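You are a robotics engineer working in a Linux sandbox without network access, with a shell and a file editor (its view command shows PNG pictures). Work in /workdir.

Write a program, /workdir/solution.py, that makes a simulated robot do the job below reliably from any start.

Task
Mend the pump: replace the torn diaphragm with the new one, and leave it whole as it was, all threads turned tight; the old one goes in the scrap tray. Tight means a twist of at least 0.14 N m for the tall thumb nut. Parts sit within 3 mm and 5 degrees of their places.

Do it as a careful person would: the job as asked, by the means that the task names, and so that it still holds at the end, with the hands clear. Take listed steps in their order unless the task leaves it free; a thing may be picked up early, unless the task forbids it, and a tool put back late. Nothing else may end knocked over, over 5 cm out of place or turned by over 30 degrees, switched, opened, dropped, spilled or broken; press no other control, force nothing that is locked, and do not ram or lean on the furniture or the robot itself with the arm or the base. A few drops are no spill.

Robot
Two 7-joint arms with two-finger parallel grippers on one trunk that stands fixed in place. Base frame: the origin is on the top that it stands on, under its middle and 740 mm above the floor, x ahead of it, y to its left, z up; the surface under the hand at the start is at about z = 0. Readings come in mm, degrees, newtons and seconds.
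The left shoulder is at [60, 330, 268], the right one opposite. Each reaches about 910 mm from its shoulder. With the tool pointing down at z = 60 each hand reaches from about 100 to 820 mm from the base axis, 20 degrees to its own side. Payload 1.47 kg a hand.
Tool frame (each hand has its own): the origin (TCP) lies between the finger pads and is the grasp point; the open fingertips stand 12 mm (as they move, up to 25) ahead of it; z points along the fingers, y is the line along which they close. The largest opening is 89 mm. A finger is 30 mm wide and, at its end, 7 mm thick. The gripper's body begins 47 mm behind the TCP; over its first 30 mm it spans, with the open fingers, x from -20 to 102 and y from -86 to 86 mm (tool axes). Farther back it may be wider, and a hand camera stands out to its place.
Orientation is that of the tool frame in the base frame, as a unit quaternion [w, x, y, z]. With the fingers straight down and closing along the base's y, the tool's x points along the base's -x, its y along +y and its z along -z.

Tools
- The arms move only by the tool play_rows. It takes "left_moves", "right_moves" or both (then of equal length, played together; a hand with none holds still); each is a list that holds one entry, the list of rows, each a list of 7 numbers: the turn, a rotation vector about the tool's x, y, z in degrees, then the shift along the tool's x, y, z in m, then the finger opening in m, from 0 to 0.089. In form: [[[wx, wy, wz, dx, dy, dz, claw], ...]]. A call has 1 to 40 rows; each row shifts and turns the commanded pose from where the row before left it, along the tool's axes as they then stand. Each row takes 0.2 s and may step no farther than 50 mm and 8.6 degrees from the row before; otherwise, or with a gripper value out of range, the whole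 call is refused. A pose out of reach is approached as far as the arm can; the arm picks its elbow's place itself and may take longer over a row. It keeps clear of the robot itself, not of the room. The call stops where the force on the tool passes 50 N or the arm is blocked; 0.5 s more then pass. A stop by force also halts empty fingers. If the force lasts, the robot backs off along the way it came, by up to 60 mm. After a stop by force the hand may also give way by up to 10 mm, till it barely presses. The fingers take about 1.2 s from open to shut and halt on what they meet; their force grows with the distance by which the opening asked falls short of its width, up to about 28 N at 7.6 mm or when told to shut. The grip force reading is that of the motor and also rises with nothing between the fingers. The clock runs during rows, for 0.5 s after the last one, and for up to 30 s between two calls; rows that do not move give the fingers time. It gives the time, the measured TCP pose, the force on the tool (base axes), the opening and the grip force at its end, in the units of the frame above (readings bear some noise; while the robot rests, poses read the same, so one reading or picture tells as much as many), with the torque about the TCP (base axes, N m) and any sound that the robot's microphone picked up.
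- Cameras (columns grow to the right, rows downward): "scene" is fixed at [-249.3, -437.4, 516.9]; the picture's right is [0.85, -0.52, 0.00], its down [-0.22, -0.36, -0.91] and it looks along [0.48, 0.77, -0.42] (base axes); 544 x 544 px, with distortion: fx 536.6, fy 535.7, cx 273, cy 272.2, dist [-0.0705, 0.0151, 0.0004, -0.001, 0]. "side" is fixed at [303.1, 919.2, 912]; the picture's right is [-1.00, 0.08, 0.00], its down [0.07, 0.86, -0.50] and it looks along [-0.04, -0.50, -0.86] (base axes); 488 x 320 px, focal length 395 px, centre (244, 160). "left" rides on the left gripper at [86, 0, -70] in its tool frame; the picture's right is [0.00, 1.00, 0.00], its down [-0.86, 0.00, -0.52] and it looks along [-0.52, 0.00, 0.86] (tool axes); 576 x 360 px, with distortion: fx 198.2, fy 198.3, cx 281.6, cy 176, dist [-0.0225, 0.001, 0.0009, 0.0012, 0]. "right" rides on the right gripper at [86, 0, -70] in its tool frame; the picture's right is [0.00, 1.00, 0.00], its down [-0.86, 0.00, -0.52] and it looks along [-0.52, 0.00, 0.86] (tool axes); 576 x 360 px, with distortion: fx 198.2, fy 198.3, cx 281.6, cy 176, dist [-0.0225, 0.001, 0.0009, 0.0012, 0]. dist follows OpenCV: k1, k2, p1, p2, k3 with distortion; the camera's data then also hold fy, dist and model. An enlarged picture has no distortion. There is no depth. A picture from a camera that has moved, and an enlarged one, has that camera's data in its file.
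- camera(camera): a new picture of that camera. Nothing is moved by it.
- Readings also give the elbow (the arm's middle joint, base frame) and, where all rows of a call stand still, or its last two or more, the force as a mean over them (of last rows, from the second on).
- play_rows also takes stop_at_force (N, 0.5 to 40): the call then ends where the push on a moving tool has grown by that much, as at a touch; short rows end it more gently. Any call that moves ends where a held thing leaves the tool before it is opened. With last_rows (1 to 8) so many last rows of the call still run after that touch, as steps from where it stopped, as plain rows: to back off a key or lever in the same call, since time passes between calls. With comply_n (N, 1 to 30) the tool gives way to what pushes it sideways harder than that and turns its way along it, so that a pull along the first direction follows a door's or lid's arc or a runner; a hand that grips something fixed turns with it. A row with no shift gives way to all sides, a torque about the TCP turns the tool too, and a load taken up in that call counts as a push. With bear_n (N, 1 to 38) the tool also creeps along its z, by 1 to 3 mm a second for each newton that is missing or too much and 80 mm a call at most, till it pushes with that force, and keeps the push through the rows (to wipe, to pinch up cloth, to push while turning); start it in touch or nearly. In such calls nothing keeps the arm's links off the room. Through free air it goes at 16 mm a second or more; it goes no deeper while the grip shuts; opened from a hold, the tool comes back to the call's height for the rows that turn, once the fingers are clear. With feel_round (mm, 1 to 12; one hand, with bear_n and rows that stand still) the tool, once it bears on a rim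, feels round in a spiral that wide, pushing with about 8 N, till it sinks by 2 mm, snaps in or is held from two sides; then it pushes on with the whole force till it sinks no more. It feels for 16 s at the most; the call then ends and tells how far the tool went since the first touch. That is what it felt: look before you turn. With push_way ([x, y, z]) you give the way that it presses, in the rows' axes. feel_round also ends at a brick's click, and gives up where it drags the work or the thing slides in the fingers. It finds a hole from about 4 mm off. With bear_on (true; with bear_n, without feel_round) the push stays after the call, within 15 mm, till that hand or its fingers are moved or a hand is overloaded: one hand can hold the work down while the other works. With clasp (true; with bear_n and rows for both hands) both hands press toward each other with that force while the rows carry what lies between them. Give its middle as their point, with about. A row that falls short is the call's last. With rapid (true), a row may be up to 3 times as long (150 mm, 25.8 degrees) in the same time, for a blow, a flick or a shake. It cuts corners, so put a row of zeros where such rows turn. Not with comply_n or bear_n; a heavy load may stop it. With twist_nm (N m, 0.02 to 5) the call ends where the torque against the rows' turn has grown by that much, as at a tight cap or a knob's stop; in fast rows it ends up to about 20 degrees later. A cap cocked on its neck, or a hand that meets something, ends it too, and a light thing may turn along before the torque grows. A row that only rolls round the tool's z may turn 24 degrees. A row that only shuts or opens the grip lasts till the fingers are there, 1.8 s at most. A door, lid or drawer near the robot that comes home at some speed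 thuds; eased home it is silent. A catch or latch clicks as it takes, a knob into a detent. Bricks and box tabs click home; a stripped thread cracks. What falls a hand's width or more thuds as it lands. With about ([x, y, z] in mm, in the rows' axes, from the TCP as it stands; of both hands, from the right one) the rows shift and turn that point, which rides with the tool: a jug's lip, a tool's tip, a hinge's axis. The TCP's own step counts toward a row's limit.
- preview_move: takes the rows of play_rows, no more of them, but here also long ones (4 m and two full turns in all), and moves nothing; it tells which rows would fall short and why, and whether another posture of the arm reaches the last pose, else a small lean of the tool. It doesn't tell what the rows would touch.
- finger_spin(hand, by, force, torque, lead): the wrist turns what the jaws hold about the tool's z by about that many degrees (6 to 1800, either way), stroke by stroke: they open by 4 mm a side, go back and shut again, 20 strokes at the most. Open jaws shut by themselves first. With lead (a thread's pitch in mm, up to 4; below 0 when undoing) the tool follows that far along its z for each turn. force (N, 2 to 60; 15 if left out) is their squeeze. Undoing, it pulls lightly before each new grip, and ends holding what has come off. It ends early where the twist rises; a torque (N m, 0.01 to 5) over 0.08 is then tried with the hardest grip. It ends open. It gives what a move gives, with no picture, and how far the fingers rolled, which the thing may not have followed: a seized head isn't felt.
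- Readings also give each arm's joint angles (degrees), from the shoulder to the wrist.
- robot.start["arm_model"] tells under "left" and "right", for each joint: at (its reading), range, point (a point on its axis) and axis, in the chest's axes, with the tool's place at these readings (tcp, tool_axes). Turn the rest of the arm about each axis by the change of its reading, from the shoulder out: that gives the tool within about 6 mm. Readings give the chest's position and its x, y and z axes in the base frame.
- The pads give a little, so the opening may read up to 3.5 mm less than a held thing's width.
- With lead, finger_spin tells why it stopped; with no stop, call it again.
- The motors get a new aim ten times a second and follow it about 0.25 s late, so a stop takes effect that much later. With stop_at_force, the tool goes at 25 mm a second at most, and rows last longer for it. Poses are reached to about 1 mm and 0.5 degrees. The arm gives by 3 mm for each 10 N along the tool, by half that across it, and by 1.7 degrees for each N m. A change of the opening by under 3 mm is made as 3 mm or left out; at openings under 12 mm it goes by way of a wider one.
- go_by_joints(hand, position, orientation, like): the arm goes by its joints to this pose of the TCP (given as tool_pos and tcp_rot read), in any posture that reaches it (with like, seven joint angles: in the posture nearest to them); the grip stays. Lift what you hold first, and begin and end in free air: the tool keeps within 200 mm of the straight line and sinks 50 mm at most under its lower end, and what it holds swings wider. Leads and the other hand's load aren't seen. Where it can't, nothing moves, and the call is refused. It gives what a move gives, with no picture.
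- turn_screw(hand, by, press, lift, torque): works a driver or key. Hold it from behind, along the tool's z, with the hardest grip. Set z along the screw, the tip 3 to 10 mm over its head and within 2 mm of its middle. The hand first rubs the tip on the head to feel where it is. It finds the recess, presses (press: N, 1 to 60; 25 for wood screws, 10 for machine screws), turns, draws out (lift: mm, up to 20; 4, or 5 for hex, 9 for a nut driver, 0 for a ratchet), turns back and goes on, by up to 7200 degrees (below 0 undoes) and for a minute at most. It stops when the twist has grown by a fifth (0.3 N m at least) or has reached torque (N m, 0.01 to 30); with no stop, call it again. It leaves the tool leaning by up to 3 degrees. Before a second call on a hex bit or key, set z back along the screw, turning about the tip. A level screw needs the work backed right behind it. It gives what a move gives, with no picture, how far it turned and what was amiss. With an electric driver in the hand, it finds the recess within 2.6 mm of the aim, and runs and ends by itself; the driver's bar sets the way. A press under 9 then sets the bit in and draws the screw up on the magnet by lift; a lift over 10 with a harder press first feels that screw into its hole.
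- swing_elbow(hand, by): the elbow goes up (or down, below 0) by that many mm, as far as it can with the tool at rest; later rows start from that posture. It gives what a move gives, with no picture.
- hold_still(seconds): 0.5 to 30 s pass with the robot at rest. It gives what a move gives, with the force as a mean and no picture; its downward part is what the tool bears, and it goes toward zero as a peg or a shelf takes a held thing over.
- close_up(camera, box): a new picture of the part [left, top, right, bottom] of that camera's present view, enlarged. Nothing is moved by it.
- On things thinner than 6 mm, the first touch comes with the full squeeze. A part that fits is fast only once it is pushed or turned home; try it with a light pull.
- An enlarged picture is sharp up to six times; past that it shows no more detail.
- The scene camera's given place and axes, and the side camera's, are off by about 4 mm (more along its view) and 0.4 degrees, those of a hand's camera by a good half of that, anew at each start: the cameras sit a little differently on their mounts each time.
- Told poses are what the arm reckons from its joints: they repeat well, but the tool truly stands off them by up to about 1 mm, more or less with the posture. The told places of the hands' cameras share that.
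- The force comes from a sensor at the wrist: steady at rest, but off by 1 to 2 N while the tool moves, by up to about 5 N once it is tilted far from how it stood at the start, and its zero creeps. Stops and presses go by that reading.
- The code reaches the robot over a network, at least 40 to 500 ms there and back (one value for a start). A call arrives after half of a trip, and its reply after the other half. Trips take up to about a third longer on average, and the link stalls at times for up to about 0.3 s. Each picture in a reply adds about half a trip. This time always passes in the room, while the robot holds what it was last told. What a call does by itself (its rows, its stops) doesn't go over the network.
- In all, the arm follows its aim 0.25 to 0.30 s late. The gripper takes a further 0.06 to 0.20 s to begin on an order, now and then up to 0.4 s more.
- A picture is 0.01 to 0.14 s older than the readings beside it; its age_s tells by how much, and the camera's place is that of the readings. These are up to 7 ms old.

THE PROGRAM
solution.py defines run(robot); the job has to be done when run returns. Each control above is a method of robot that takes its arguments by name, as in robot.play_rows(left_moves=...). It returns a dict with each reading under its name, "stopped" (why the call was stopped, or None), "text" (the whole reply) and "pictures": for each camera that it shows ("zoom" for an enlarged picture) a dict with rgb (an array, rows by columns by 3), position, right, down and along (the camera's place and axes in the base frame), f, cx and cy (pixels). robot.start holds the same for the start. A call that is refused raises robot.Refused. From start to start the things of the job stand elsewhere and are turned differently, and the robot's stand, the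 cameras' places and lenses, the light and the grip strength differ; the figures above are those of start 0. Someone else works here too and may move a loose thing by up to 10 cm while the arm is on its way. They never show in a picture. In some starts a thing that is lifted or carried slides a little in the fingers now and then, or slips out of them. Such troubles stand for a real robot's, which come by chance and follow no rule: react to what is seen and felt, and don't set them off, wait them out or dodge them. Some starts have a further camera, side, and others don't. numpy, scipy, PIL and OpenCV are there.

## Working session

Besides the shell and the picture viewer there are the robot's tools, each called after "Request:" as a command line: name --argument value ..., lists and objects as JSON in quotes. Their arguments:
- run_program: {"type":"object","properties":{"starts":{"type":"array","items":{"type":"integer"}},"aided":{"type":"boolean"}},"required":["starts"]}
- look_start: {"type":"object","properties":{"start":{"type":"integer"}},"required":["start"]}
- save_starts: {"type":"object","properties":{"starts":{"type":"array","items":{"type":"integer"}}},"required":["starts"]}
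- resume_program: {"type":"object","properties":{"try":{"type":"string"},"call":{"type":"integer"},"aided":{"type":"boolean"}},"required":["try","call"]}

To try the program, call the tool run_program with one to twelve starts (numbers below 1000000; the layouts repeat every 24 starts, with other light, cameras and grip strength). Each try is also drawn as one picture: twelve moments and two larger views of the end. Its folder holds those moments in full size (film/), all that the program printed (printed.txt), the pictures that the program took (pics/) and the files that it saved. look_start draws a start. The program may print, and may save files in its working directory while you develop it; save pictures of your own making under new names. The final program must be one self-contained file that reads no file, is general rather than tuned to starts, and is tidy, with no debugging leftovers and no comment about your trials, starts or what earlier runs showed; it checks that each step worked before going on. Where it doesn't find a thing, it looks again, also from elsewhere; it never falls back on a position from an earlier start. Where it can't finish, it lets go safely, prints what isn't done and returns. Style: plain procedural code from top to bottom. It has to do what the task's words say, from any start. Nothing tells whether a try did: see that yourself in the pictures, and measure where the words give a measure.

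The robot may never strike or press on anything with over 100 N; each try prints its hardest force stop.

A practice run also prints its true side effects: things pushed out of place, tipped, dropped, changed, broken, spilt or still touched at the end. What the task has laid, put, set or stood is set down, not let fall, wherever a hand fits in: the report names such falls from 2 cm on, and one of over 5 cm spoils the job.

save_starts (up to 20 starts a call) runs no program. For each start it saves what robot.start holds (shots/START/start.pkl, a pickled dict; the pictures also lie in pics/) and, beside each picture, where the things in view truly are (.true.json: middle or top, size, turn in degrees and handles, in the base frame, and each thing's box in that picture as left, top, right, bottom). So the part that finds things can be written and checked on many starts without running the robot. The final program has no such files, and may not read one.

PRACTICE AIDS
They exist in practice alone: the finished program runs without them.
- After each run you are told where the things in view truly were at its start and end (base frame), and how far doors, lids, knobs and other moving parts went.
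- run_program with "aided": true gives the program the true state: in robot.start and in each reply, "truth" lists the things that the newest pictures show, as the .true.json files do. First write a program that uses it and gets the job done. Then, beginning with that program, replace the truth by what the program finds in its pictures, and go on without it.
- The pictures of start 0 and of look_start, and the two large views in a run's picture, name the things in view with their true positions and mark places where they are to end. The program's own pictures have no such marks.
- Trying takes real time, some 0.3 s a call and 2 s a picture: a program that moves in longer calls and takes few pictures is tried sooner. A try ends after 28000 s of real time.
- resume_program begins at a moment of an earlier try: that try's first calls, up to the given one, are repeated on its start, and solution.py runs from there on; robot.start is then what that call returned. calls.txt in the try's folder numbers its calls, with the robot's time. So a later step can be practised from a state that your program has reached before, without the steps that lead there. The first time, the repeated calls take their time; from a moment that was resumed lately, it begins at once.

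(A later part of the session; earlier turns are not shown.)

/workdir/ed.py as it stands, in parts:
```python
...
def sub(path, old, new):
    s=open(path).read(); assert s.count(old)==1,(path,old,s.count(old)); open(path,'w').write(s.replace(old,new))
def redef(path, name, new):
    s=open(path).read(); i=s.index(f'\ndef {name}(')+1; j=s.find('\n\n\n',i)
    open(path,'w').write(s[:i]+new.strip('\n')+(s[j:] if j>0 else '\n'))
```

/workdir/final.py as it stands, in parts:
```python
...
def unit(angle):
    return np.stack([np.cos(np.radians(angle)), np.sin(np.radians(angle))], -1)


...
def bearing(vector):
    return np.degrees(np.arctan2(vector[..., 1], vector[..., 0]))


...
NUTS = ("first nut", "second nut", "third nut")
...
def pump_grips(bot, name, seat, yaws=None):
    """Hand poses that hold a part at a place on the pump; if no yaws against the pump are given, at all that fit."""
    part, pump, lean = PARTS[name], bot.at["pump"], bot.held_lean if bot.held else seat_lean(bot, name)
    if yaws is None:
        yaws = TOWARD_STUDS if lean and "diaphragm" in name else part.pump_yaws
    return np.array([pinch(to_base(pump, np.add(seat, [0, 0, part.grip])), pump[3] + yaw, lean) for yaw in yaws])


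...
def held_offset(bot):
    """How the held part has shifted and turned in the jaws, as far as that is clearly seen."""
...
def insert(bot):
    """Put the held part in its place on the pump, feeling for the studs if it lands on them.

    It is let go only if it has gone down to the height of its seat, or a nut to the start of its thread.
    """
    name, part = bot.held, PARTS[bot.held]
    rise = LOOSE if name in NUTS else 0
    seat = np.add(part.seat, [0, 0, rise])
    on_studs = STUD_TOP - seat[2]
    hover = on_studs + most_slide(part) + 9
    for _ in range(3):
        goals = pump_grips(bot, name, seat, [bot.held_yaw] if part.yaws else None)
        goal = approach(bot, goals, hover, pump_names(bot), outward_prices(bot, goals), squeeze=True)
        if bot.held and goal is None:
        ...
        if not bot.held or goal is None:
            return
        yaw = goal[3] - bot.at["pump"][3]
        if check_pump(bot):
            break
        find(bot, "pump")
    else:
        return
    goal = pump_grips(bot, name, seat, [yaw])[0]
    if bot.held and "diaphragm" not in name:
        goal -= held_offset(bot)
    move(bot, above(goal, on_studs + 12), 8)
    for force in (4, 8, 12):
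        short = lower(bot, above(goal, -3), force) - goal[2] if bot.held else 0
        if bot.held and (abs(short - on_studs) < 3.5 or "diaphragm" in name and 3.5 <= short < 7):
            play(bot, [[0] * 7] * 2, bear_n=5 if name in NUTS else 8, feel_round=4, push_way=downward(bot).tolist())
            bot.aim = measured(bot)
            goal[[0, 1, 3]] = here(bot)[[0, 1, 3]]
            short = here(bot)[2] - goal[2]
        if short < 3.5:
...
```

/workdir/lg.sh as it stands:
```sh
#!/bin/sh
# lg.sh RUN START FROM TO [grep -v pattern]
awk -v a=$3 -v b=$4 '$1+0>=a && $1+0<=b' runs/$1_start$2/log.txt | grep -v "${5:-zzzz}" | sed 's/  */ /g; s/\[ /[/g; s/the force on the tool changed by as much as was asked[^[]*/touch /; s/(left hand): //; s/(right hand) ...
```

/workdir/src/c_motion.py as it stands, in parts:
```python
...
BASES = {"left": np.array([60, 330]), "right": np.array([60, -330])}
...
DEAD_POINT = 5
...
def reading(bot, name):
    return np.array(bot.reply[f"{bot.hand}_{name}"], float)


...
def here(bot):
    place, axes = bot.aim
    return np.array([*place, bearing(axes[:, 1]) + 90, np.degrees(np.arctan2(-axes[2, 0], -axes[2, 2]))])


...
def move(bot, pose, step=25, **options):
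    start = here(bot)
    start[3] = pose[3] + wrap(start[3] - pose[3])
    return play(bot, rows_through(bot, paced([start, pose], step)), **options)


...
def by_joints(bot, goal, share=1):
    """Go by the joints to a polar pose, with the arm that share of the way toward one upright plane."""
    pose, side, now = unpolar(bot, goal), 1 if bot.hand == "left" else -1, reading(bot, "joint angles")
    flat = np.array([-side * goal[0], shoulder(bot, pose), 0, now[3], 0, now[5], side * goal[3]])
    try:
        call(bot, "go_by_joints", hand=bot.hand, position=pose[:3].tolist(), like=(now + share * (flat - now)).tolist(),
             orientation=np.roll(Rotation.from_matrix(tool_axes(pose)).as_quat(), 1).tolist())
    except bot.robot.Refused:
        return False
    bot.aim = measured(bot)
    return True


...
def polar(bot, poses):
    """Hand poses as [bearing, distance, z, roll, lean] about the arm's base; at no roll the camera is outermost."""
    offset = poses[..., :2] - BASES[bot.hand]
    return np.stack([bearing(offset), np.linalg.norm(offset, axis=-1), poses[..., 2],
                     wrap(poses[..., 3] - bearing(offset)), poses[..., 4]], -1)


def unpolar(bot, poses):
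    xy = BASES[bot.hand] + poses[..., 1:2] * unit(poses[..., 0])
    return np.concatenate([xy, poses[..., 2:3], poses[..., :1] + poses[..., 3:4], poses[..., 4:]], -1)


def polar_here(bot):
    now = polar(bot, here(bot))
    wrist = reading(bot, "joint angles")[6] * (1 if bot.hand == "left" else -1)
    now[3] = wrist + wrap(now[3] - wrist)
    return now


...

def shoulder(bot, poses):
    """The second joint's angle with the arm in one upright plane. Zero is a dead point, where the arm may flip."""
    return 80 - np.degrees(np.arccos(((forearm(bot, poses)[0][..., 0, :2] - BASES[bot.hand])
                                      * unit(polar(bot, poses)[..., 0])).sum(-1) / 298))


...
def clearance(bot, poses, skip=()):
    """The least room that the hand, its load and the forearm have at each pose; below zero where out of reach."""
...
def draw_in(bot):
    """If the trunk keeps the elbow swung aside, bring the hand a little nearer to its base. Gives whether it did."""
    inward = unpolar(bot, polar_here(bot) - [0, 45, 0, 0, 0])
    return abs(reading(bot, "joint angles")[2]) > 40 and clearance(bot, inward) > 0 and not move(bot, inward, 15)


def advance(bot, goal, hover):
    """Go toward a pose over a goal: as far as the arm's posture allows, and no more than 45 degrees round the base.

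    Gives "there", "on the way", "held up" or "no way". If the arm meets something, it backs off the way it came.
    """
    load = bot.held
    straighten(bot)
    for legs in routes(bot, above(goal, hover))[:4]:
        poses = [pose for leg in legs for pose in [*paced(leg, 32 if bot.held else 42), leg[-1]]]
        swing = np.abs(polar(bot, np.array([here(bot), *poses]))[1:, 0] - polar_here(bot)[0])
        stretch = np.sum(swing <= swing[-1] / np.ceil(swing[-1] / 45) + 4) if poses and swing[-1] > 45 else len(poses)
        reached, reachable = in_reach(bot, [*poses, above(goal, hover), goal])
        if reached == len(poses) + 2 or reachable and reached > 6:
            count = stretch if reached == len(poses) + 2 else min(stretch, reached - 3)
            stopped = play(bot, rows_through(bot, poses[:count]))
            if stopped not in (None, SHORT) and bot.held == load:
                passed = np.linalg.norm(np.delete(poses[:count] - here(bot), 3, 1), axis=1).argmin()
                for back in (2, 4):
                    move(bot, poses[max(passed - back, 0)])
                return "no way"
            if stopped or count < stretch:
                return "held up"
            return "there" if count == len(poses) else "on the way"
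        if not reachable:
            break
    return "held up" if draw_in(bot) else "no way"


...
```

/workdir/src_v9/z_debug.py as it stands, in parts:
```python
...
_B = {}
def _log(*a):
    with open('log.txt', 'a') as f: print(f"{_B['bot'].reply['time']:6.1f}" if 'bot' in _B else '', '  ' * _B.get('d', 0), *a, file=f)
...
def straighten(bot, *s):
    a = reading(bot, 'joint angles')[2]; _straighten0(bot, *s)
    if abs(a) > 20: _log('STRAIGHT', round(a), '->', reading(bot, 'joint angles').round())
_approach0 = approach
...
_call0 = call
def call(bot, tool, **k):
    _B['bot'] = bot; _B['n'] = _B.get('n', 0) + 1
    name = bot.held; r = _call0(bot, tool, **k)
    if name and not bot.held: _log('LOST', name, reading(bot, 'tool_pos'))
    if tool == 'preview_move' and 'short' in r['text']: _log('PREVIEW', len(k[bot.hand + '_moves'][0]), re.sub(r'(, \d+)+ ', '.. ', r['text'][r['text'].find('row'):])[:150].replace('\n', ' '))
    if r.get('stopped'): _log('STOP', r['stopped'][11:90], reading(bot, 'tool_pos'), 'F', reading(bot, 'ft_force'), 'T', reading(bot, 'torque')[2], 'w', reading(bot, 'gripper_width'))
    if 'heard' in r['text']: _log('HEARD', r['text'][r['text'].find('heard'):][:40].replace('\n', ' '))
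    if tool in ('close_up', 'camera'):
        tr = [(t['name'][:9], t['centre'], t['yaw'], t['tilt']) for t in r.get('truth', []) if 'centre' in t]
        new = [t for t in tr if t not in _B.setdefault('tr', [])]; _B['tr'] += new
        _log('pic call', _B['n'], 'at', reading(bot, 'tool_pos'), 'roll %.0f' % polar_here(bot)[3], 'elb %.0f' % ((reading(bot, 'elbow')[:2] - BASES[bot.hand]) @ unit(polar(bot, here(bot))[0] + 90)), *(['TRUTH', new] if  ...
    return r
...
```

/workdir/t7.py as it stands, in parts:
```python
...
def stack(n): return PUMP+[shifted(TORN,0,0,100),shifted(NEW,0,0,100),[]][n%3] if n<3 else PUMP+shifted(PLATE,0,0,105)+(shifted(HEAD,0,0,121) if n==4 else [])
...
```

```bash
cd /workdir; python3 - <<'EOF'
exec(open('/workdir/ed.py').read())
redef(C, 'forearm', '''def arm_plane(bot, poses):
    """For an arm in one upright plane: its bearing, the hand's tilt in it, and elbow and wrist from the shoulder."""
    flange = poses[..., :2] + 247 * unit(poses[..., 4])[..., 1:] * unit(poses[..., 3]) - BASES[bot.hand]
    tilt = poses[..., 4] * unit(poses[..., 3] - bearing(flange))[..., 0]
    wrist = np.stack([np.linalg.norm(flange, axis=-1), poses[..., 2] + 247 * unit(poses[..., 4])[..., 0] - 268], -1) \\
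        - 76 * unit(-tilt)
    stretch = np.linalg.norm(wrist, axis=-1)
    elbow = 298 * unit(bearing(wrist) + np.degrees(np.arccos(np.clip(
        (stretch ** 2 + 298 ** 2 - 351 ** 2) / (2 * 298 * stretch), -1, 1))))
    return bearing(flange), tilt, elbow, wrist


def forearm(bot, poses):
    """Points from the elbow to the wrist of an arm in one upright plane, and whether its joints allow that."""
    outward, tilt, elbow, wrist = arm_plane(bot, poses)
    arm = elbow[..., None, :] + np.linspace(0, 1, 6)[:, None] * (wrist - elbow)[..., None, :]
    points = np.concatenate([BASES[bot.hand] + arm[..., :1] * unit(outward)[..., None, :], arm[..., 1:] + 268], -1)
    stretch = np.linalg.norm(wrist, axis=-1)
    return points, (139 < stretch) & (stretch < 635) & (bearing(wrist - elbow) + tilt > -168)
''')
redef(C, 'shoulder', '''def shoulder(bot, poses):
    """The second joint's angle with the arm in one upright plane. Zero is a dead point, where the arm may flip."""
    return 80 - bearing(arm_plane(bot, poses)[2])
''')
redef(C, 'draw_in', '''def next_halt(bot, poses):
    """How many poses to pass before the elbow is set right: at the dead point, and every 45 degrees round the base."""
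    track = np.array([here(bot), *poses])
    swing, lean = np.abs(polar(bot, track)[:, 0] - polar_here(bot)[0]), shoulder(bot, track)
    count = np.sum(swing[1:] <= swing[-1] / np.ceil(swing[-1] / 45) + 4) if swing[-1] > 45 else len(poses)
    past = np.flatnonzero(lean * np.sign(lean[0]) < 3.5) if abs(lean[0]) > DEAD_POINT else []
    return min([count, *past])


def sidestep(bot):
    """If the elbow stays swung aside, shift the hand a little toward the dead point. Gives whether it did."""
    step = 45 if shoulder(bot, here(bot)) < -DEAD_POINT else -45
    pose = unpolar(bot, polar_here(bot) + [0, step, 0, 0, 0])
    return abs(reading(bot, "joint angles")[2]) > 40 and clearance(bot, pose) > 0 and not move(bot, pose, 15)
''')
sub(C, '''    """Go toward a pose over a goal: as far as the arm's posture allows, and no more than 45 degrees round the base.
''', '''    """Go toward a pose over a goal, up to the next halt and as far as the arm's posture allows.
''')
sub(C, '''        swing = np.abs(polar(bot, np.array([here(bot), *poses]))[1:, 0] - polar_here(bot)[0])
        stretch = np.sum(swing <= swing[-1] / np.ceil(swing[-1] / 45) + 4) if poses and swing[-1] > 45 else len(poses)
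''', '''        stretch = next_halt(bot, poses)
''')
sub(C, 'if draw_in(bot) else', 'if sidestep(bot) else')
sub(D, '''    goal = pump_grips(bot, name, seat, [yaw])[0]
    if bot.held and "diaphragm" not in name:
        goal -= held_offset(bot)
''', '''    offset = held_offset(bot) if bot.held and "diaphragm" not in name else 0
    if name in NUTS and np.linalg.norm(offset) > 4:
        return
    goal = pump_grips(bot, name, seat, [yaw])[0] - offset
''')
sub(D, '''    It is let go only if it has gone down to the height of its seat, or a nut to the start of its thread.
''', '''    It is let go only if it has gone down to the height of its seat, or a nut to the start of its thread.
    A nut that has slid in the jaws isn't tried: one view doesn't tell a slide down from one aside.
''')
sub(Z, '''    if abs(a) > 20: _log('STRAIGHT', round(a), '->', reading(bot, 'joint angles').round())''',
 '''    if abs(a) > 20: _log('STRAIGHT', round(a), '->', reading(bot, 'joint angles').round(), 'j2', round(b), 'flat', round(float(shoulder(bot, here(bot)))), 'longest', round(_B.pop('jt', 0), 1), 'at', polar_here(bot).round())''')
sub(Z, '''    a = reading(bot, 'joint angles')[2]; _straighten0''', '''    b, a = reading(bot, 'joint angles')[1:3]; _B['jt'] = 0; _straighten0''')
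sub(Z, '''    name = bot.held; r = _call0(bot, tool, **k)
''', '''    name = bot.held; t0 = bot.reply['time']; j0 = bot.reply.get(bot.hand + '_joint angles'); r = _call0(bot, tool, **k)
    if tool == 'go_by_joints': _B['jt'] = max(_B.get('jt', 0), abs(r[bot.hand + '_joint angles'][1] - j0[1]))
''')
EOF
./build.sh; python3 -c "
import ast;ast.parse(open('/workdir/solution.py').read())"; awk 'length>120' final.py | head; python3 -m pyflakes final.py 2>/dev/null | head; sed -n '/^def advance/,/^def approach/p' src/c_motion.py
```

```text
1607 final.py
def advance(bot, goal, hover):
    """Go toward a pose over a goal, up to the next halt and as far as the arm's posture allows.

    Gives "there", "on the way", "held up" or "no way". If the arm meets something, it backs off the way it came.
    """
    load = bot.held
    straighten(bot)
    for legs in routes(bot, above(goal, hover))[:4]:
        poses = [pose for leg in legs for pose in [*paced(leg, 32 if bot.held else 42), leg[-1]]]
        stretch = next_halt(bot, poses)
        reached, reachable = in_reach(bot, [*poses, above(goal, hover), goal])
        if reached == len(poses) + 2 or reachable and reached > 6:
            count = stretch if reached == len(poses) + 2 else min(stretch, reached - 3)
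            stopped = play(bot, rows_through(bot, poses[:count]))
            if stopped not in (None, SHORT) and bot.held == load:
                passed = np.linalg.norm(np.delete(poses[:count] - here(bot), 3, 1), axis=1).argmin()
                for back in (2, 4):
                    move(bot, poses[max(passed - back, 0)])
                return "no way"
            if stopped or count < stretch:
                return "held up"
            return "there" if count == len(poses) else "on the way"
        if not reachable:
            break
    return "held up" if sidestep(bot) else "no way"


def approach(bot, goals, hover=0, skip=(), prices=0, squeeze=False):
```

Request:
run_program --starts '[3330,3354,3345,3341,3339,3356,3351,3326,3323,3357,3358,3353]' --aided true

```text
start 3330: the program ran to its end; ended at 1271 s after 553 calls; force stops 0; side effects: none; picture: runs/054_start3330/film.png
truly, at the start (base frame, mm): vacuum pump middle [234.0, 285.0, 78.0], turned -135.0 degrees; new diaphragm middle [-181.0, 19.0, 25.0], turned -140.0 degrees; valve plate middle [192.0, 243.0, 119.0], turned -135.0 degrees; pump head middle [186.0, 238.0, 139.0], turned -135.0 degrees; tall thumb nut middle [219.0, 215.0, 154.0], turned -135.0 degrees; tall thumb nut middle [205.0, 279.0, 154.0], turned -135.0 degrees; tall thumb nut middle [155.0, 229.0, 154.0], turned -135.0 degrees; scrap top [279.0, 550.0, 4.0], turned -158.0 degrees; pump leaflet middle [378.0, 31.0, 133.0], turned -135.0 degrees; scrap tray middle [279.0, 550.0, 13.0], turned -158.0 degrees
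truly, at the end (base frame, mm): vacuum pump middle [234.0, 285.0, 78.0], turned -135.0 degrees; new diaphragm middle [191.0, 242.0, 107.0], turned -34.0 degrees; valve plate middle [192.0, 243.0, 119.0], turned -135.0 degrees; pump head middle [186.0, 238.0, 139.0], turned -135.0 degrees; tall thumb nut middle [220.0, 215.0, 154.0], turned -106.0 degrees; tall thumb nut middle [205.0, 279.0, 154.0], turned 67.0 degrees; tall thumb nut middle [155.0, 229.0, 154.0], turned 128.0 degrees; torn diaphragm middle [279.0, 550.0, 11.0], turned -60.0 degrees; scrap top [279.0, 550.0, 4.0], turned -158.0 degrees; pump leaflet middle [378.0, 31.0, 133.0], turned -135.0 degrees; scrap tray middle [279.0, 550.0, 13.0], turned -158.0 degrees
The pump is mended and the torn diaphragm lies in the scrap tray.

start 3354: the program ran to its end; ended at 1198 s after 558 calls; force stops 0; side effects: none; picture: runs/054_start3354/film.png
truly, at the start (base frame, mm): vacuum pump middle [234.0, 285.0, 78.0], turned -135.0 degrees; new diaphragm middle [-181.0, 19.0, 25.0], turned -140.0 degrees; valve plate middle [192.0, 243.0, 119.0], turned -135.0 degrees; pump head middle [186.0, 238.0, 139.0], turned -135.0 degrees; tall thumb nut middle [219.0, 215.0, 154.0], turned -135.0 degrees; tall thumb nut middle [205.0, 279.0, 154.0], turned -135.0 degrees; tall thumb nut middle [155.0, 229.0, 154.0], turned -135.0 degrees; scrap top [279.0, 550.0, 4.0], turned -158.0 degrees; pump leaflet middle [378.0, 31.0, 133.0], turned -135.0 degrees; scrap tray middle [279.0, 550.0, 13.0], turned -158.0 degrees
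truly, at the end (base frame, mm): vacuum pump middle [234.0, 285.0, 78.0], turned -135.0 degrees; new diaphragm middle [192.0, 244.0, 107.0], turned -33.0 degrees; valve plate middle [191.0, 243.0, 119.0], turned -135.0 degrees; pump head middle [186.0, 237.0, 139.0], turned -135.0 degrees; tall thumb nut middle [219.0, 215.0, 154.0], turned 46.0 degrees; tall thumb nut middle [205.0, 280.0, 154.0], turned 41.0 degrees; tall thumb nut middle [155.0, 230.0, 154.0], turned 115.0 degrees; torn diaphragm middle [279.0, 549.0, 11.0], turned -61.0 degrees; scrap top [279.0, 550.0, 4.0], turned -158.0 degrees; pump leaflet middle [378.0, 31.0, 133.0], turned -135.0 degrees; scrap tray middle [279.0, 550.0, 13.0], turned -158.0 degrees
The pump is mended and the torn diaphragm lies in the scrap tray.

start 3345: the program ran to its end; ended at 964 s after 510 calls; force stops 0; side effects: none; picture: runs/054_start3345/film.png
truly, at the start (base frame, mm): vacuum pump middle [255.0, 211.0, 78.0], turned -146.0 degrees; new diaphragm middle [-163.0, 8.0, 25.0], turned -159.0 degrees; valve plate middle [205.0, 177.0, 119.0], turned -146.0 degrees; pump head middle [199.0, 173.0, 139.0], turned -146.0 degrees; tall thumb nut middle [227.0, 145.0, 154.0], turned -146.0 degrees; tall thumb nut middle [225.0, 210.0, 154.0], turned -146.0 degrees; tall thumb nut middle [166.0, 171.0, 154.0], turned -146.0 degrees; scrap top [361.0, 568.0, 4.0], turned -153.0 degrees; pump leaflet middle [384.0, 7.0, 133.0], turned -135.0 degrees; scrap tray middle [361.0, 568.0, 13.0], turned -153.0 degrees
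truly, at the end (base frame, mm): vacuum pump middle [254.0, 211.0, 78.0], turned -146.0 degrees; new diaphragm middle [205.0, 178.0, 107.0], turned -76.0 degrees; valve plate middle [204.0, 177.0, 119.0], turned -146.0 degrees; pump head middle [199.0, 173.0, 139.0], turned -146.0 degrees; tall thumb nut middle [227.0, 145.0, 154.0], turned -125.0 degrees; tall thumb nut middle [225.0, 210.0, 154.0], turned 5.0 degrees; tall thumb nut middle [166.0, 171.0, 154.0], turned 68.0 degrees; torn diaphragm middle [360.0, 571.0, 11.0], turned -65.0 degrees; scrap top [361.0, 569.0, 4.0], turned -153.0 degrees; pump leaflet middle [384.0, 7.0, 133.0], turned -135.0 degrees
The pump is mended and the torn diaphragm lies in the scrap tray.

start 3341: the program ran to its end; ended at 1070 s after 588 calls; force stops 0; side effects: none; picture: runs/054_start3341/film.png
truly, at the start (base frame, mm): vacuum pump middle [147.0, -99.0, 78.0], turned 80.0 degrees; new diaphragm middle [198.0, 96.0, 25.0], turned 81.0 degrees; valve plate middle [157.0, -40.0, 119.0], turned 80.0 degrees; pump head middle [159.0, -33.0, 139.0], turned 80.0 degrees; tall thumb nut middle [119.0, -33.0, 154.0], turned 80.0 degrees; tall thumb nut middle [167.0, -78.0, 154.0], turned 80.0 degrees; tall thumb nut middle [180.0, -8.0, 154.0], turned 80.0 degrees; scrap top [231.0, -621.0, 4.0], turned 75.0 degrees; spares board middle [198.0, 96.0, 9.0], turned 81.0 degrees
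truly, at the end (base frame, mm): vacuum pump middle [145.0, -100.0, 78.0], turned 80.0 degrees; new diaphragm middle [156.0, -41.0, 107.0], turned 73.0 degrees; valve plate middle [155.0, -41.0, 119.0], turned 80.0 degrees; pump head middle [156.0, -33.0, 139.0], turned 80.0 degrees; tall thumb nut middle [117.0, -34.0, 154.0], turned -106.0 degrees; tall thumb nut middle [166.0, -78.0, 154.0], turned -78.0 degrees; tall thumb nut middle [178.0, -9.0, 154.0], turned -45.0 degrees; torn diaphragm middle [230.0, -621.0, 11.0], turned -45.0 degrees; scrap top [231.0, -621.0, 4.0], turned 75.0 degrees; spares board middle [198.0, 96.0, 9.0], turned 81.0 degrees
The pump is mended and the torn diaphragm lies in the scrap tray.

start 3339: the program ran to its end; ended at 1365 s after 525 calls; force stops 0; side effects: none; picture: runs/054_start3339/film.png
truly, at the start (base frame, mm): vacuum pump middle [196.0, 204.0, 78.0], turned -177.0 degrees; new diaphragm middle [-137.0, 106.0, 25.0], turned -118.0 degrees; valve plate middle [136.0, 201.0, 119.0], turned -177.0 degrees; pump head middle [129.0, 201.0, 139.0], turned -177.0 degrees; tall thumb nut middle [138.0, 162.0, 154.0], turned -177.0 degrees; tall thumb nut middle [171.0, 219.0, 154.0], turned -177.0 degrees; tall thumb nut middle [100.0, 216.0, 154.0], turned -177.0 degrees; scrap top [429.0, 645.0, 4.0], turned -122.0 degrees; scrap tray middle [429.0, 645.0, 13.0], turned -122.0 degrees; pump leaflet middle [428.0, 41.0, 133.0], turned -139.0 degrees
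truly, at the end (base frame, mm): vacuum pump middle [196.0, 204.0, 78.0], turned -177.0 degrees; new diaphragm middle [136.0, 202.0, 107.0], turned -40.0 degrees; valve plate middle [136.0, 201.0, 119.0], turned -177.0 degrees; pump head middle [129.0, 200.0, 139.0], turned -177.0 degrees; tall thumb nut middle [138.0, 162.0, 154.0], turned -39.0 degrees; tall thumb nut middle [171.0, 219.0, 154.0], turned -142.0 degrees; tall thumb nut middle [100.0, 216.0, 154.0], turned 108.0 degrees; torn diaphragm middle [428.0, 648.0, 11.0], turned -79.0 degrees; scrap top [430.0, 645.0, 4.0], turned -122.0 degrees; spares board middle [-137.0, 106.0, 9.0], turned -118.0 degrees; pump leaflet middle [428.0, 41.0, 133.0], turned -139.0 degrees
The pump is mended and the torn diaphragm lies in the scrap tray.

start 3356: the program ran to its end; ended at 1362 s after 546 calls; force stops 0; side effects: none; picture: runs/054_start3356/film.png
truly, at the start (base frame, mm): vacuum pump middle [270.0, 272.0, 78.0], turned -171.0 degrees; new diaphragm middle [-244.0, 40.0, 25.0], turned -137.0 degrees; valve plate middle [211.0, 263.0, 119.0], turned -171.0 degrees; pump head middle [203.0, 261.0, 139.0], turned -171.0 degrees; tall thumb nut middle [217.0, 224.0, 154.0], turned -171.0 degrees; tall thumb nut middle [243.0, 285.0, 154.0], turned -171.0 degrees; tall thumb nut middle [173.0, 273.0, 154.0], turned -171.0 degrees; scrap top [315.0, 559.0, 4.0], turned -130.0 degrees; pump leaflet middle [337.0, -38.0, 133.0], turned -133.0 degrees; scrap tray middle [315.0, 559.0, 13.0], turned -130.0 degrees
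truly, at the end (base frame, mm): vacuum pump middle [270.0, 273.0, 78.0], turned -171.0 degrees; new diaphragm middle [210.0, 264.0, 107.0], turned -14.0 degrees; valve plate middle [210.0, 263.0, 119.0], turned -171.0 degrees; pump head middle [203.0, 263.0, 139.0], turned -171.0 degrees; tall thumb nut middle [217.0, 225.0, 154.0], turned -24.0 degrees; tall thumb nut middle [243.0, 285.0, 154.0], turned 10.0 degrees; tall thumb nut middle [173.0, 274.0, 154.0], turned 65.0 degrees; torn diaphragm middle [316.0, 559.0, 11.0], turned -110.0 degrees; scrap top [316.0, 559.0, 4.0], turned -130.0 degrees; pump leaflet middle [337.0, -38.0, 133.0], turned -133.0 degrees
The pump is mended and the torn diaphragm lies in the scrap tray.

start 3351: the program ran to its end; ended at 998 s after 534 calls; force stops 0; side effects: none; picture: runs/054_start3351/film.png
truly, at the start (base frame, mm): vacuum pump middle [157.0, -141.0, 78.0], turned 84.0 degrees; new diaphragm middle [254.0, 185.0, 25.0], turned 112.0 degrees; valve plate middle [164.0, -82.0, 119.0], turned 84.0 degrees; pump head middle [165.0, -74.0, 139.0], turned 84.0 degrees; tall thumb nut middle [125.0, -77.0, 154.0], turned 84.0 degrees; tall thumb nut middle [176.0, -119.0, 154.0], turned 84.0 degrees; tall thumb nut middle [184.0, -48.0, 154.0], turned 84.0 degrees; scrap top [133.0, -488.0, 4.0], turned 57.0 degrees; spares board middle [254.0, 185.0, 9.0], turned 112.0 degrees
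truly, at the end (base frame, mm): vacuum pump middle [157.0, -141.0, 78.0], turned 84.0 degrees; new diaphragm middle [164.0, -82.0, 107.0], turned 131.0 degrees; valve plate middle [164.0, -82.0, 119.0], turned 84.0 degrees; pump head middle [165.0, -74.0, 139.0], turned 84.0 degrees; tall thumb nut middle [125.0, -77.0, 154.0], turned -49.0 degrees; tall thumb nut middle [176.0, -118.0, 154.0], turned -83.0 degrees; tall thumb nut middle [184.0, -48.0, 154.0], turned -91.0 degrees; torn diaphragm middle [131.0, -508.0, 11.0], turned -71.0 degrees; scrap top [134.0, -488.0, 4.0], turned 57.0 degrees
The pump is mended and the torn diaphragm lies in the scrap tray.

start 3326: the program ran to its end; ended at 1114 s after 544 calls; force stops 0; side effects: none; picture: runs/054_start3326/film.png
truly, at the start (base frame, mm): vacuum pump middle [163.0, 91.0, 78.0], turned -78.0 degrees; new diaphragm middle [103.0, -108.0, 25.0], turned -84.0 degrees; valve plate middle [175.0, 32.0, 119.0], turned -78.0 degrees; pump head middle [176.0, 25.0, 139.0], turned -78.0 degrees; tall thumb nut middle [213.0, 40.0, 154.0], turned -78.0 degrees; tall thumb nut middle [151.0, 63.0, 154.0], turned -78.0 degrees; tall thumb nut middle [166.0, -6.0, 154.0], turned -78.0 degrees; scrap top [105.0, 642.0, 4.0], turned -82.0 degrees; pump leaflet middle [430.0, 364.0, 133.0], turned -102.0 degrees
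truly, at the end (base frame, mm): vacuum pump middle [161.0, 91.0, 78.0], turned -79.0 degrees; new diaphragm middle [172.0, 31.0, 107.0], turned -60.0 degrees; valve plate middle [171.0, 32.0, 119.0], turned -79.0 degrees; pump head middle [173.0, 24.0, 139.0], turned -80.0 degrees; tall thumb nut middle [210.0, 39.0, 154.0], turned -165.0 degrees; tall thumb nut middle [149.0, 63.0, 154.0], turned 83.0 degrees; tall thumb nut middle [162.0, -6.0, 154.0], turned 83.0 degrees; scrap top [105.0, 642.0, 4.0], turned -82.0 degrees; spares board middle [102.0, -108.0, 9.0], turned -84.0 degrees
The pump is mended and the torn diaphragm lies in the scrap tray.

start 3323: the program ran to its end; ended at 1024 s after 514 calls; force stops 0; side effects: none; picture: runs/054_start3323/film.png
truly, at the start (base frame, mm): vacuum pump middle [259.0, 190.0, 78.0], turned -140.0 degrees; new diaphragm middle [-108.0, 113.0, 25.0], turned -152.0 degrees; valve plate middle [213.0, 151.0, 119.0], turned -140.0 degrees; pump head middle [207.0, 146.0, 139.0], turned -140.0 degrees; tall thumb nut middle [238.0, 121.0, 154.0], turned -140.0 degrees; tall thumb nut middle [229.0, 186.0, 154.0], turned -140.0 degrees; tall thumb nut middle [175.0, 141.0, 154.0], turned -140.0 degrees; scrap top [474.0, 606.0, 4.0], turned -128.0 degrees; pump leaflet middle [456.0, 86.0, 133.0], turned -126.0 degrees; scrap tray middle [474.0, 606.0, 13.0], turned -128.0 degrees
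truly, at the end (base frame, mm): vacuum pump middle [259.0, 189.0, 78.0], turned -140.0 degrees; new diaphragm middle [212.0, 150.0, 107.0], turned -81.0 degrees; valve plate middle [213.0, 151.0, 119.0], turned -141.0 degrees; pump head middle [207.0, 146.0, 139.0], turned -140.0 degrees; tall thumb nut middle [238.0, 121.0, 154.0], turned -3.0 degrees; tall thumb nut middle [229.0, 186.0, 154.0], turned -7.0 degrees; tall thumb nut middle [175.0, 141.0, 154.0], turned 41.0 degrees; torn diaphragm middle [476.0, 607.0, 11.0], turned -54.0 degrees; scrap top [475.0, 606.0, 4.0], turned -128.0 degrees; pump leaflet middle [456.0, 86.0, 133.0], turned -126.0 degrees; spares board middle [-108.0, 113.0, 9.0], turned -152.0 degrees
The pump is mended and the torn diaphragm lies in the scrap tray.

start 3357: the program ran to its end; ended at 1065 s after 583 calls; force stops 0; side effects: none; picture: runs/054_start3357/film.png
truly, at the start (base frame, mm): vacuum pump middle [199.0, -86.0, 78.0], turned 159.0 degrees; new diaphragm middle [257.0, 187.0, 25.0], turned 113.0 degrees; valve plate middle [143.0, -64.0, 119.0], turned 159.0 degrees; pump head middle [136.0, -61.0, 139.0], turned 159.0 degrees; tall thumb nut middle [129.0, -100.0, 154.0], turned 159.0 degrees; tall thumb nut middle [182.0, -61.0, 154.0], turned 159.0 degrees; tall thumb nut middle [116.0, -35.0, 154.0], turned 159.0 degrees; scrap top [188.0, -613.0, 4.0], turned 113.0 degrees; scrap tray middle [188.0, -613.0, 13.0], turned 113.0 degrees
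truly, at the end (base frame, mm): vacuum pump middle [199.0, -86.0, 78.0], turned 159.0 degrees; new diaphragm middle [144.0, -64.0, 107.0], turned 111.0 degrees; valve plate middle [142.0, -63.0, 119.0], turned 159.0 degrees; pump head middle [135.0, -62.0, 139.0], turned 159.0 degrees; tall thumb nut middle [129.0, -100.0, 154.0], turned -139.0 degrees; tall thumb nut middle [182.0, -62.0, 154.0], turned -59.0 degrees; tall thumb nut middle [116.0, -36.0, 154.0], turned -21.0 degrees; torn diaphragm middle [190.0, -613.0, 11.0], turned 28.0 degrees; scrap top [188.0, -613.0, 4.0], turned 113.0 degrees
The pump is mended and the torn diaphragm lies in the scrap tray.

start 3358: the program ran to its end; ended at 1039 s after 490 calls; force stops 0; side effects: none; picture: runs/054_start3358/film.png
truly, at the start (base frame, mm): vacuum pump middle [199.0, 248.0, 78.0], turned -137.0 degrees; new diaphragm middle [-135.0, 115.0, 25.0], turned -139.0 degrees; valve plate middle [155.0, 207.0, 119.0], turned -137.0 degrees; pump head middle [149.0, 202.0, 139.0], turned -137.0 degrees; tall thumb nut middle [181.0, 179.0, 154.0], turned -137.0 degrees; tall thumb nut middle [169.0, 243.0, 154.0], turned -137.0 degrees; tall thumb nut middle [118.0, 195.0, 154.0], turned -137.0 degrees; scrap top [368.0, 618.0, 4.0], turned -114.0 degrees; pump leaflet middle [429.0, 81.0, 133.0], turned -128.0 degrees; scrap tray middle [368.0, 618.0, 13.0], turned -114.0 degrees
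truly, at the end (base frame, mm): vacuum pump middle [205.0, 248.0, 78.0], turned -138.0 degrees; new diaphragm middle [129.0, 158.0, 23.0], turned -60.0 degrees; valve plate middle [132.0, -55.0, 14.0], turned -154.0 degrees; pump head middle [399.0, 396.0, 18.0], turned -62.0 degrees; tall thumb nut middle [206.0, 78.0, 13.0], turned 9.0 degrees; tall thumb nut middle [124.0, 116.0, 10.0], turned -133.0 degrees; tall thumb nut middle [131.0, 43.0, 13.0], turned -39.0 degrees; torn diaphragm middle [371.0, 616.0, 11.0], turned -48.0 degrees; scrap top [368.0, 618.0, 4.0], turned -114.0 degrees; pump leaflet middle [429.0, 81.0, 133.0], turned -128.0 degrees
Stopped: the new diaphragm isn't found. Not done: fit the new diaphragm, fit the valve plate, fit the pump head, fit the first nut, fit the second nut, fit the third nut

start 3353: the program ran to its end; ended at 1104 s after 530 calls; force stops 0; side effects: none; picture: runs/054_start3353/film.png
truly, at the start (base frame, mm): vacuum pump middle [248.0, 274.0, 78.0], turned -113.0 degrees; new diaphragm middle [-122.0, 97.0, 25.0], turned -136.0 degrees; valve plate middle [225.0, 219.0, 119.0], turned -113.0 degrees; pump head middle [222.0, 212.0, 139.0], turned -113.0 degrees; tall thumb nut middle [261.0, 203.0, 154.0], turned -113.0 degrees; tall thumb nut middle [223.0, 258.0, 154.0], turned -113.0 degrees; tall thumb nut middle [196.0, 193.0, 154.0], turned -113.0 degrees; scrap top [395.0, 667.0, 4.0], turned -130.0 degrees; pump leaflet middle [501.0, 135.0, 133.0], turned -117.0 degrees; scrap tray middle [395.0, 667.0, 13.0], turned -130.0 degrees
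truly, at the end (base frame, mm): vacuum pump middle [247.0, 274.0, 78.0], turned -114.0 degrees; new diaphragm middle [223.0, 220.0, 107.0], turned -52.0 degrees; valve plate middle [223.0, 220.0, 119.0], turned -114.0 degrees; pump head middle [220.0, 212.0, 139.0], turned -114.0 degrees; tall thumb nut middle [259.0, 204.0, 154.0], turned 123.0 degrees; tall thumb nut middle [222.0, 258.0, 154.0], turned 55.0 degrees; tall thumb nut middle [194.0, 194.0, 154.0], turned 65.0 degrees; torn diaphragm middle [396.0, 667.0, 11.0], turned -26.0 degrees; scrap top [395.0, 667.0, 4.0], turned -130.0 degrees; pump leaflet middle [501.0, 135.0, 133.0], turned -117.0 degrees
The pump is mended and the torn diaphragm lies in the scrap tray.
```

```bash
cd /workdir; cp -r src src_v10; for d in runs/054_*; do s=${d##*start}; echo "== $s L$((s%24)) $(grep -c STRAIGHT $d/log.txt) straightenings, lost: $(grep LOST $d/log.txt | awk '{print $1,$3,$4}' | tr '\n' ';')"; grep STRAIGHT $d/log.txt | sed 's/  */ /g; s/\[ /[/g' | awk '{a=$3<0?-$3:$3; for(i=1;i<=NF;i++) if($i=="longest") l=$(i+1); if(a>55||l>12) print}' | head -8; done
```

```text
== 3323 L11 19 straightenings, lost: 
 80.3 STRAIGHT -40 -> [42. -46. -0. 151. -0. 75. -118.] j2 -65 flat -46 longest 14.9 at [-41. 253. 249. -119. 0.]
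== 3326 L14 12 straightenings, lost: 
== 3330 L18 16 straightenings, lost: 
== 3339 L3 13 straightenings, lost: 
 876.8 STRAIGHT 67 -> [70. -19. 2. 164. 0. 36. -50.] j2 -40 flat -19 longest 9.9 at [-71. 292. 81. -49. 0.]
== 3341 L5 24 straightenings, lost: 479.6 valve plate;588.9 valve plate;
== 3345 L9 16 straightenings, lost: 
 61.6 STRAIGHT -40 -> [40. -55. -2. 155. -2. 80. -101.] j2 -84 flat -54 longest 22.1 at [-37. 219. 249. -104. 0.]
 76.8 STRAIGHT 40 -> [53. -52. 3. 154. 2. 78. 115.] j2 -77 flat -52 longest 13.4 at [-57. 228. 249. 117. -0.]
 512.4 STRAIGHT 74 -> [50. -10. 74. 142. 14. 41. 31.] j2 -10 flat -3 longest 0 at [-125. 393. 104. 42. 0.]
 513.8 STRAIGHT 74 -> [51. -10. 74. 142. 14. 41. 31.] j2 -10 flat -3 longest 0 at [-125. 393. 104. 42. 0.]
 521.3 STRAIGHT 95 -> [31. -10. 95. 144. 18. 37. 29.] j2 -10 flat 1 longest 0 at [-125. 393. 79. 42. -0.]
 529.4 STRAIGHT 69 -> [118. -7. 7. 153. 2. 34. 41.] j2 -17 flat -7 longest 5.6 at [-125. 348. 79. 42. 0.]
 615.9 STRAIGHT 56 -> [72. -10. 3. 155. 1. 34. 104.] j2 -17 flat -10 longest 4.4 at [-75. 335. 81. 105. 0.]
== 3351 L15 16 straightenings, lost: 
 34.2 STRAIGHT 21 -> [94. -46. 1. 113. 1. 113. -37.] j2 -68 flat -46 longest 19.3 at [97. 185. 469. 35. -0.]
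 71.2 STRAIGHT -43 -> [58. -41. 0. 148. 0. 73. -102.] j2 -63 flat -41 longest 13.1 at [59. 273. 251. 101. 0.]
== 3353 L17 14 straightenings, lost: 516.0 torn diaphragm;
 85.9 STRAIGHT -38 -> [26. -56. -2. 155. -2. 81. -115.] j2 -83 flat -56 longest 19.6 at [-23. 213. 251. -117. 0.]
== 3354 L18 18 straightenings, lost: 
 77.0 STRAIGHT -33 -> [28. -67. -4. 159. -4. 88. -113.] j2 -97 flat -66 longest 21.7 at [-21. 174. 249. -119. 0.]
 611.7 STRAIGHT 106 -> [23. -17. 106. 131. 14. 56. -32.] j2 -17 flat 5 longest 0.2 at [-128. 398. 106. -22. 12.]
 618.7 STRAIGHT 112 -> [17. -21. 112. 132. 19. 53. -36.] j2 -21 flat 8 longest 0.1 at [-128. 397. 80. -22. 12.]
 626.4 STRAIGHT 102 -> [123. 3. 7. 139. -6. 50. -16.] j2 -14 flat 3 longest 28.3 at [-128. 367. 79. -22. 12.]
== 3356 L20 19 straightenings, lost: 
== 3357 L21 16 straightenings, lost: 423.6 pump head;
== 3358 L22 25 straightenings, lost: 461.2 second nut;853.5 new diaphragm;
 96.4 STRAIGHT -32 -> [47. -68. -5. 159. -5. 88. -114.] j2 -98 flat -67 longest 22.0 at [-39. 171. 250. -121. 0.]
 490.2 STRAIGHT -37 -> [49. -64. -5. 161. -4. 84. -132.] j2 -97 flat -64 longest 23.7 at [-42. 184. 231. -138. -0.]
 582.8 STRAIGHT 52 -> [55. -35. 3. 156. 2. 59. 137.] j2 -59 flat -35 longest 12.5 at [-58. 285. 180. 139. 0.]
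 867.1 STRAIGHT -33 -> [37. -70. -1. 163. -1. 87. -103.] j2 -93 flat -70 longest 17.0 at [-36. 163. 230. -104. 0.]
```

```bash
cd /workdir; grep -n "LOST\|> put_on\|> scrap\|> take_off" runs/054_start3358/log.txt | sed 's/  */ /g' | head -30
```

```text
52: 126.7 > take_off first nut
79: 248.2 > take_off second nut
96: 461.2 LOST second nut [136.4 104.8 174.1]
174: 575.3 > take_off third nut
202: 696.0 > take_off pump head
217: 729.2 > take_off valve plate
233: 768.1 > scrap torn diaphragm
250: 813.7 > put_on new diaphragm
261: 853.5 LOST new diaphragm [ 64.6 165.5 188.9]
```

```bash
cd /workdir; ./lg.sh 054 3358 813 1039 | head -70 | cut -c1-260; ls runs/054_start3358/pics | grep zoom.png | tail -28 | tr '\n' ' '
```

```text
 813.7 pic call 342 at [374.2 619.9 91.8] roll 0 elb -13 TRUTH [('torn diap', [371.0, 616.0, 11.0], -48.0, 0)]
 813.7 locate [370.08 616.42 0. -47.27] 12 0 -> ([368.79 613.54 0.67 -47.27], 0.58) 
 813.7 locate [370.08 616.42 4. -47.27] 12 0 -> ([371.19 615.74 3.94 -47.27], 0.69) 
 813.7 scrap -> None cpu4.5
 813.7 > put_on new diaphragm
 813.7 > pick_up new diaphragm
 833.3 STRAIGHT 27 -> [90. -55. 1. 160. 1. 86. 2.] j2 -62 flat -54 longest 5.4 at [-92. 165. 204. 4. 12.]
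 837.5 approach <(96, 5)> 55 <(96,)> False -> [-137.45 111.23 50.55 233. 12. ] cpu3.6
 840.2 STRAIGHT 25 -> [128. -13. 3. 151. 2. 54. 3.] j2 -14 flat -13 longest 0.5 at [-132. 295. 106. 5. 12.]
 840.2 pic call 358 at [-137.2 111.1 105.6] roll 5 elb -3
 840.2 locate [-134.44 115.22 0. 128. ] 12 0 -> ([-126.26 122.67 0.24 128. ], 0.50) 
 840.2 locate [-134.44 115.22 18. 128. ] 12 0 -> ([-133.67 116.04 17.5 128. ], 0.75) 
 844.9 lower [-136.67 112.05 50.55 233. 12. ] 5 -> 50.00 
 848.2 pick_up -> True cpu3.8
 848.2 > insert
 853.5 LOST new diaphragm [64.6 165.5 188.9]
 853.5 STOP row 14 the held thing left the tool; the commanded pose is now the [64.6 165.5 188.9] F [-0.2 0.4 0.1] T 0.0 w 0.0
 853.5 approach <(3, 5)> 71.50 [5.37 246.52 235.27] -> None cpu1.2
 853.5 insert -> None cpu1.2
 853.5 > look_for new diaphragm
 857.4 approach -> [130.7 233.62 230.62 320. 0. ] 
 857.4 pic call 367 at [130.9 234.1 230.5] roll 14 elb 93 TRUTH [('new diaph', [129.0, 158.0, 23.0], -60.0, 119)]
 857.4 locate [161.34 207.91 100.62 222.46] 4 0 -> ([160.45 205.73 100.84 222.46], 0.35) 
 857.4 locate [161.34 207.91 105.62 222.46] 20 0 -> ([161.56 205.77 105.79 222.46], 0.35) 
 857.4 see_on_pump new diaphragm -> False 
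 862.7 approach -> [191.98 233.62 230.62 220. 0. ] 
 862.7 pic call 370 at [192.6 233.5 230.4] roll -104 elb 285
 862.7 locate [161.34 207.91 100.62 222.46] 4 0 -> ([160.65 205.78 100.83 222.46], 0.37) 
 862.7 locate [161.34 207.91 105.62 222.46] 20 0 -> ([159.44 205.95 105.76 222.46], 0.37) 
 862.7 see_on_pump new diaphragm -> False 
 867.1 STRAIGHT -33 -> [37. -70. -1. 163. -1. 87. -103.] j2 -93 flat -70 longest 17.0 at [-36. 163. 230. -104. 0.]
 875.3 approach -> [141.34 173.26 230.62 60. 0. ] 
 875.3 pic call 375 at [142. 172.5 230.4] roll 123 elb -273
 875.3 locate [161.34 207.91 100.62 222.46] 4 0 -> ([162.21 209.3 101.05 222.46], 0.45) 
 875.3 locate [161.34 207.91 105.62 222.46] 20 0 -> ([162.22 209.42 106.96 222.46], 0.45) 
 875.3 see_on_pump new diaphragm -> False 
 879.6 STRAIGHT 34 -> [59. -67. 3. 162. 2. 84. 120.] j2 -88 flat -66 longest 11.2 at [-63. 177. 230. 123. 0.]
 883.7 approach -> [24.6 165.5 180. 0. 0. ] 
 883.7 pic call 380 at [24.6 166.7 180. ] roll 102 elb -57
 883.7 locate [64.6 165.5 0. 0. ] 110 0 -> ([114.98 124.81 0.06 0. ], 0.15) 
 883.7 locate [64.6 165.5 18. 0. ] 110 0 -> ([130.41 169.92 18.03 0. ], 0.17) 
 889.8 approach -> [71.55 204.89 180. 260. 0. ] 
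 889.8 pic call 383 at [71.7 206.1 180.3] roll -15 elb -21
 889.8 locate [64.6 165.5 0. 0. ] 180 0 -> ([131.47 128.49 -0.03 0. ], 0.18) 
 889.8 locate [64.6 165.5 18. 0. ] 180 0 -> ([57.21 285.84 18.08 0. ], 0.21) 
 895.3 approach -> [102.19 151.82 180. 160. 0. ] 
 895.3 pic call 386 at [102.1 152.4 180. ] roll -123 elb 142
 895.3 locate [64.6 165.5 0. 0. ] 250 0 -> ([-9.73 30.18 -0.07 0. ], 0.24) 
 895.3 locate [64.6 165.5 18. 0. ] 250 0 -> ([-15.11 -35.19 18.13 0. ], 0.23) 
 899.3 STRAIGHT -24 -> [77. -65. -0. 170. -0. 75. -123.] j2 -70 flat -65 longest 4.4 at [-77. 183. 180. -124. -0.]
 902.6 approach -> [64.6 165.5 390. -198.4 0. ] 
 902.6 pic call 391 at [64.8 166.2 390.9] roll -110 elb -31
 902.6 locate [64.6 165.5 0. 0. ] 120 0 -> ([133.65 165.41 0. 0. ], 0.22) 
 902.6 locate [64.6 165.5 18. 0. ] 120 0 -> ([128.8 167.26 18. 0. ], 0.20) 
 908.1 approach -> [-135.4 165.5 390. -249.91 0. ] 
 908.1 pic call 396 at [-135.8 166.1 390.3] roll -110 elb -127
 908.1 locate [-135.4 165.5 0. 0. ] 120 0 -> ([-14.1 41.85 0. 0. ], 0.15) 
 908.1 locate [-135.4 165.5 18. 0. ] 120 0 -> ([-15.69 42.52 17.96 0. ], 0.19) 
 912.0 STRAIGHT 21 -> [137. -41. 2. 125. 1. 96. -111.] j2 -46 flat -41 longest 3.8 at [-140. 256. 390. -110. 0.]
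 917.3 approach -> [64.16 0.03 390. -199.28 0. ] 
 917.3 pic call 403 at [64.4 -0.9 389. ] roll -110 elb 60
 917.3 locate [64.6 -34.5 0. 0. ] 120 0 -> ([147.78 38.22 0. 0. ], 0.11) 
 917.3 locate [64.6 -34.5 18. 0. ] 120 0 -> ([-5.48 46.08 17.99 0. ], 0.13) 
 923.7 STRAIGHT -25 -> [61. -34. 0. 121. 0. 93. -110.] j2 -40 flat -34 longest 4.4 at [-61. 292. 390. -110. 0.]
 926.4 approach -> [264.6 165.5 390. -148.8 0. ] 
 926.4 pic call 410 at [264.2 166.3 390.1] roll -110 elb 37
 926.4 locate [264.6 165.5 0. 0. ] 120 0 -> ([388.41 114.25 -0.01 0. ], 0.25) 
 926.4 approach -> None 
 926.4 pic call 411 at [264.2 166.3 390.1] roll -110 elb 37
 926.4 locate [-135.4 -34.5 0. 0. ] 120 0 -> ([-258.4 -157.5 0. 0. ], 0.00) 
392_zoom.png 409_zoom.png 418_zoom.png 421_zoom.png 426_zoom.png 432_zoom.png 435_zoom.png 438_zoom.png 443_zoom.png 448_zoom.png 455_zoom.png 462_zoom.png 463_zoom.png 467_zoom.png 472_zoom.png 479_zoom.png 484_zoom.png 491_zoom.png 492_zoom.png 499_zoom.png 511_zoom.png 518_zoom.png 523_zoom.png 526_zoom.png 531_zoom.png 534_zoom.png 537_zoom.png 541_zoom.png 
```

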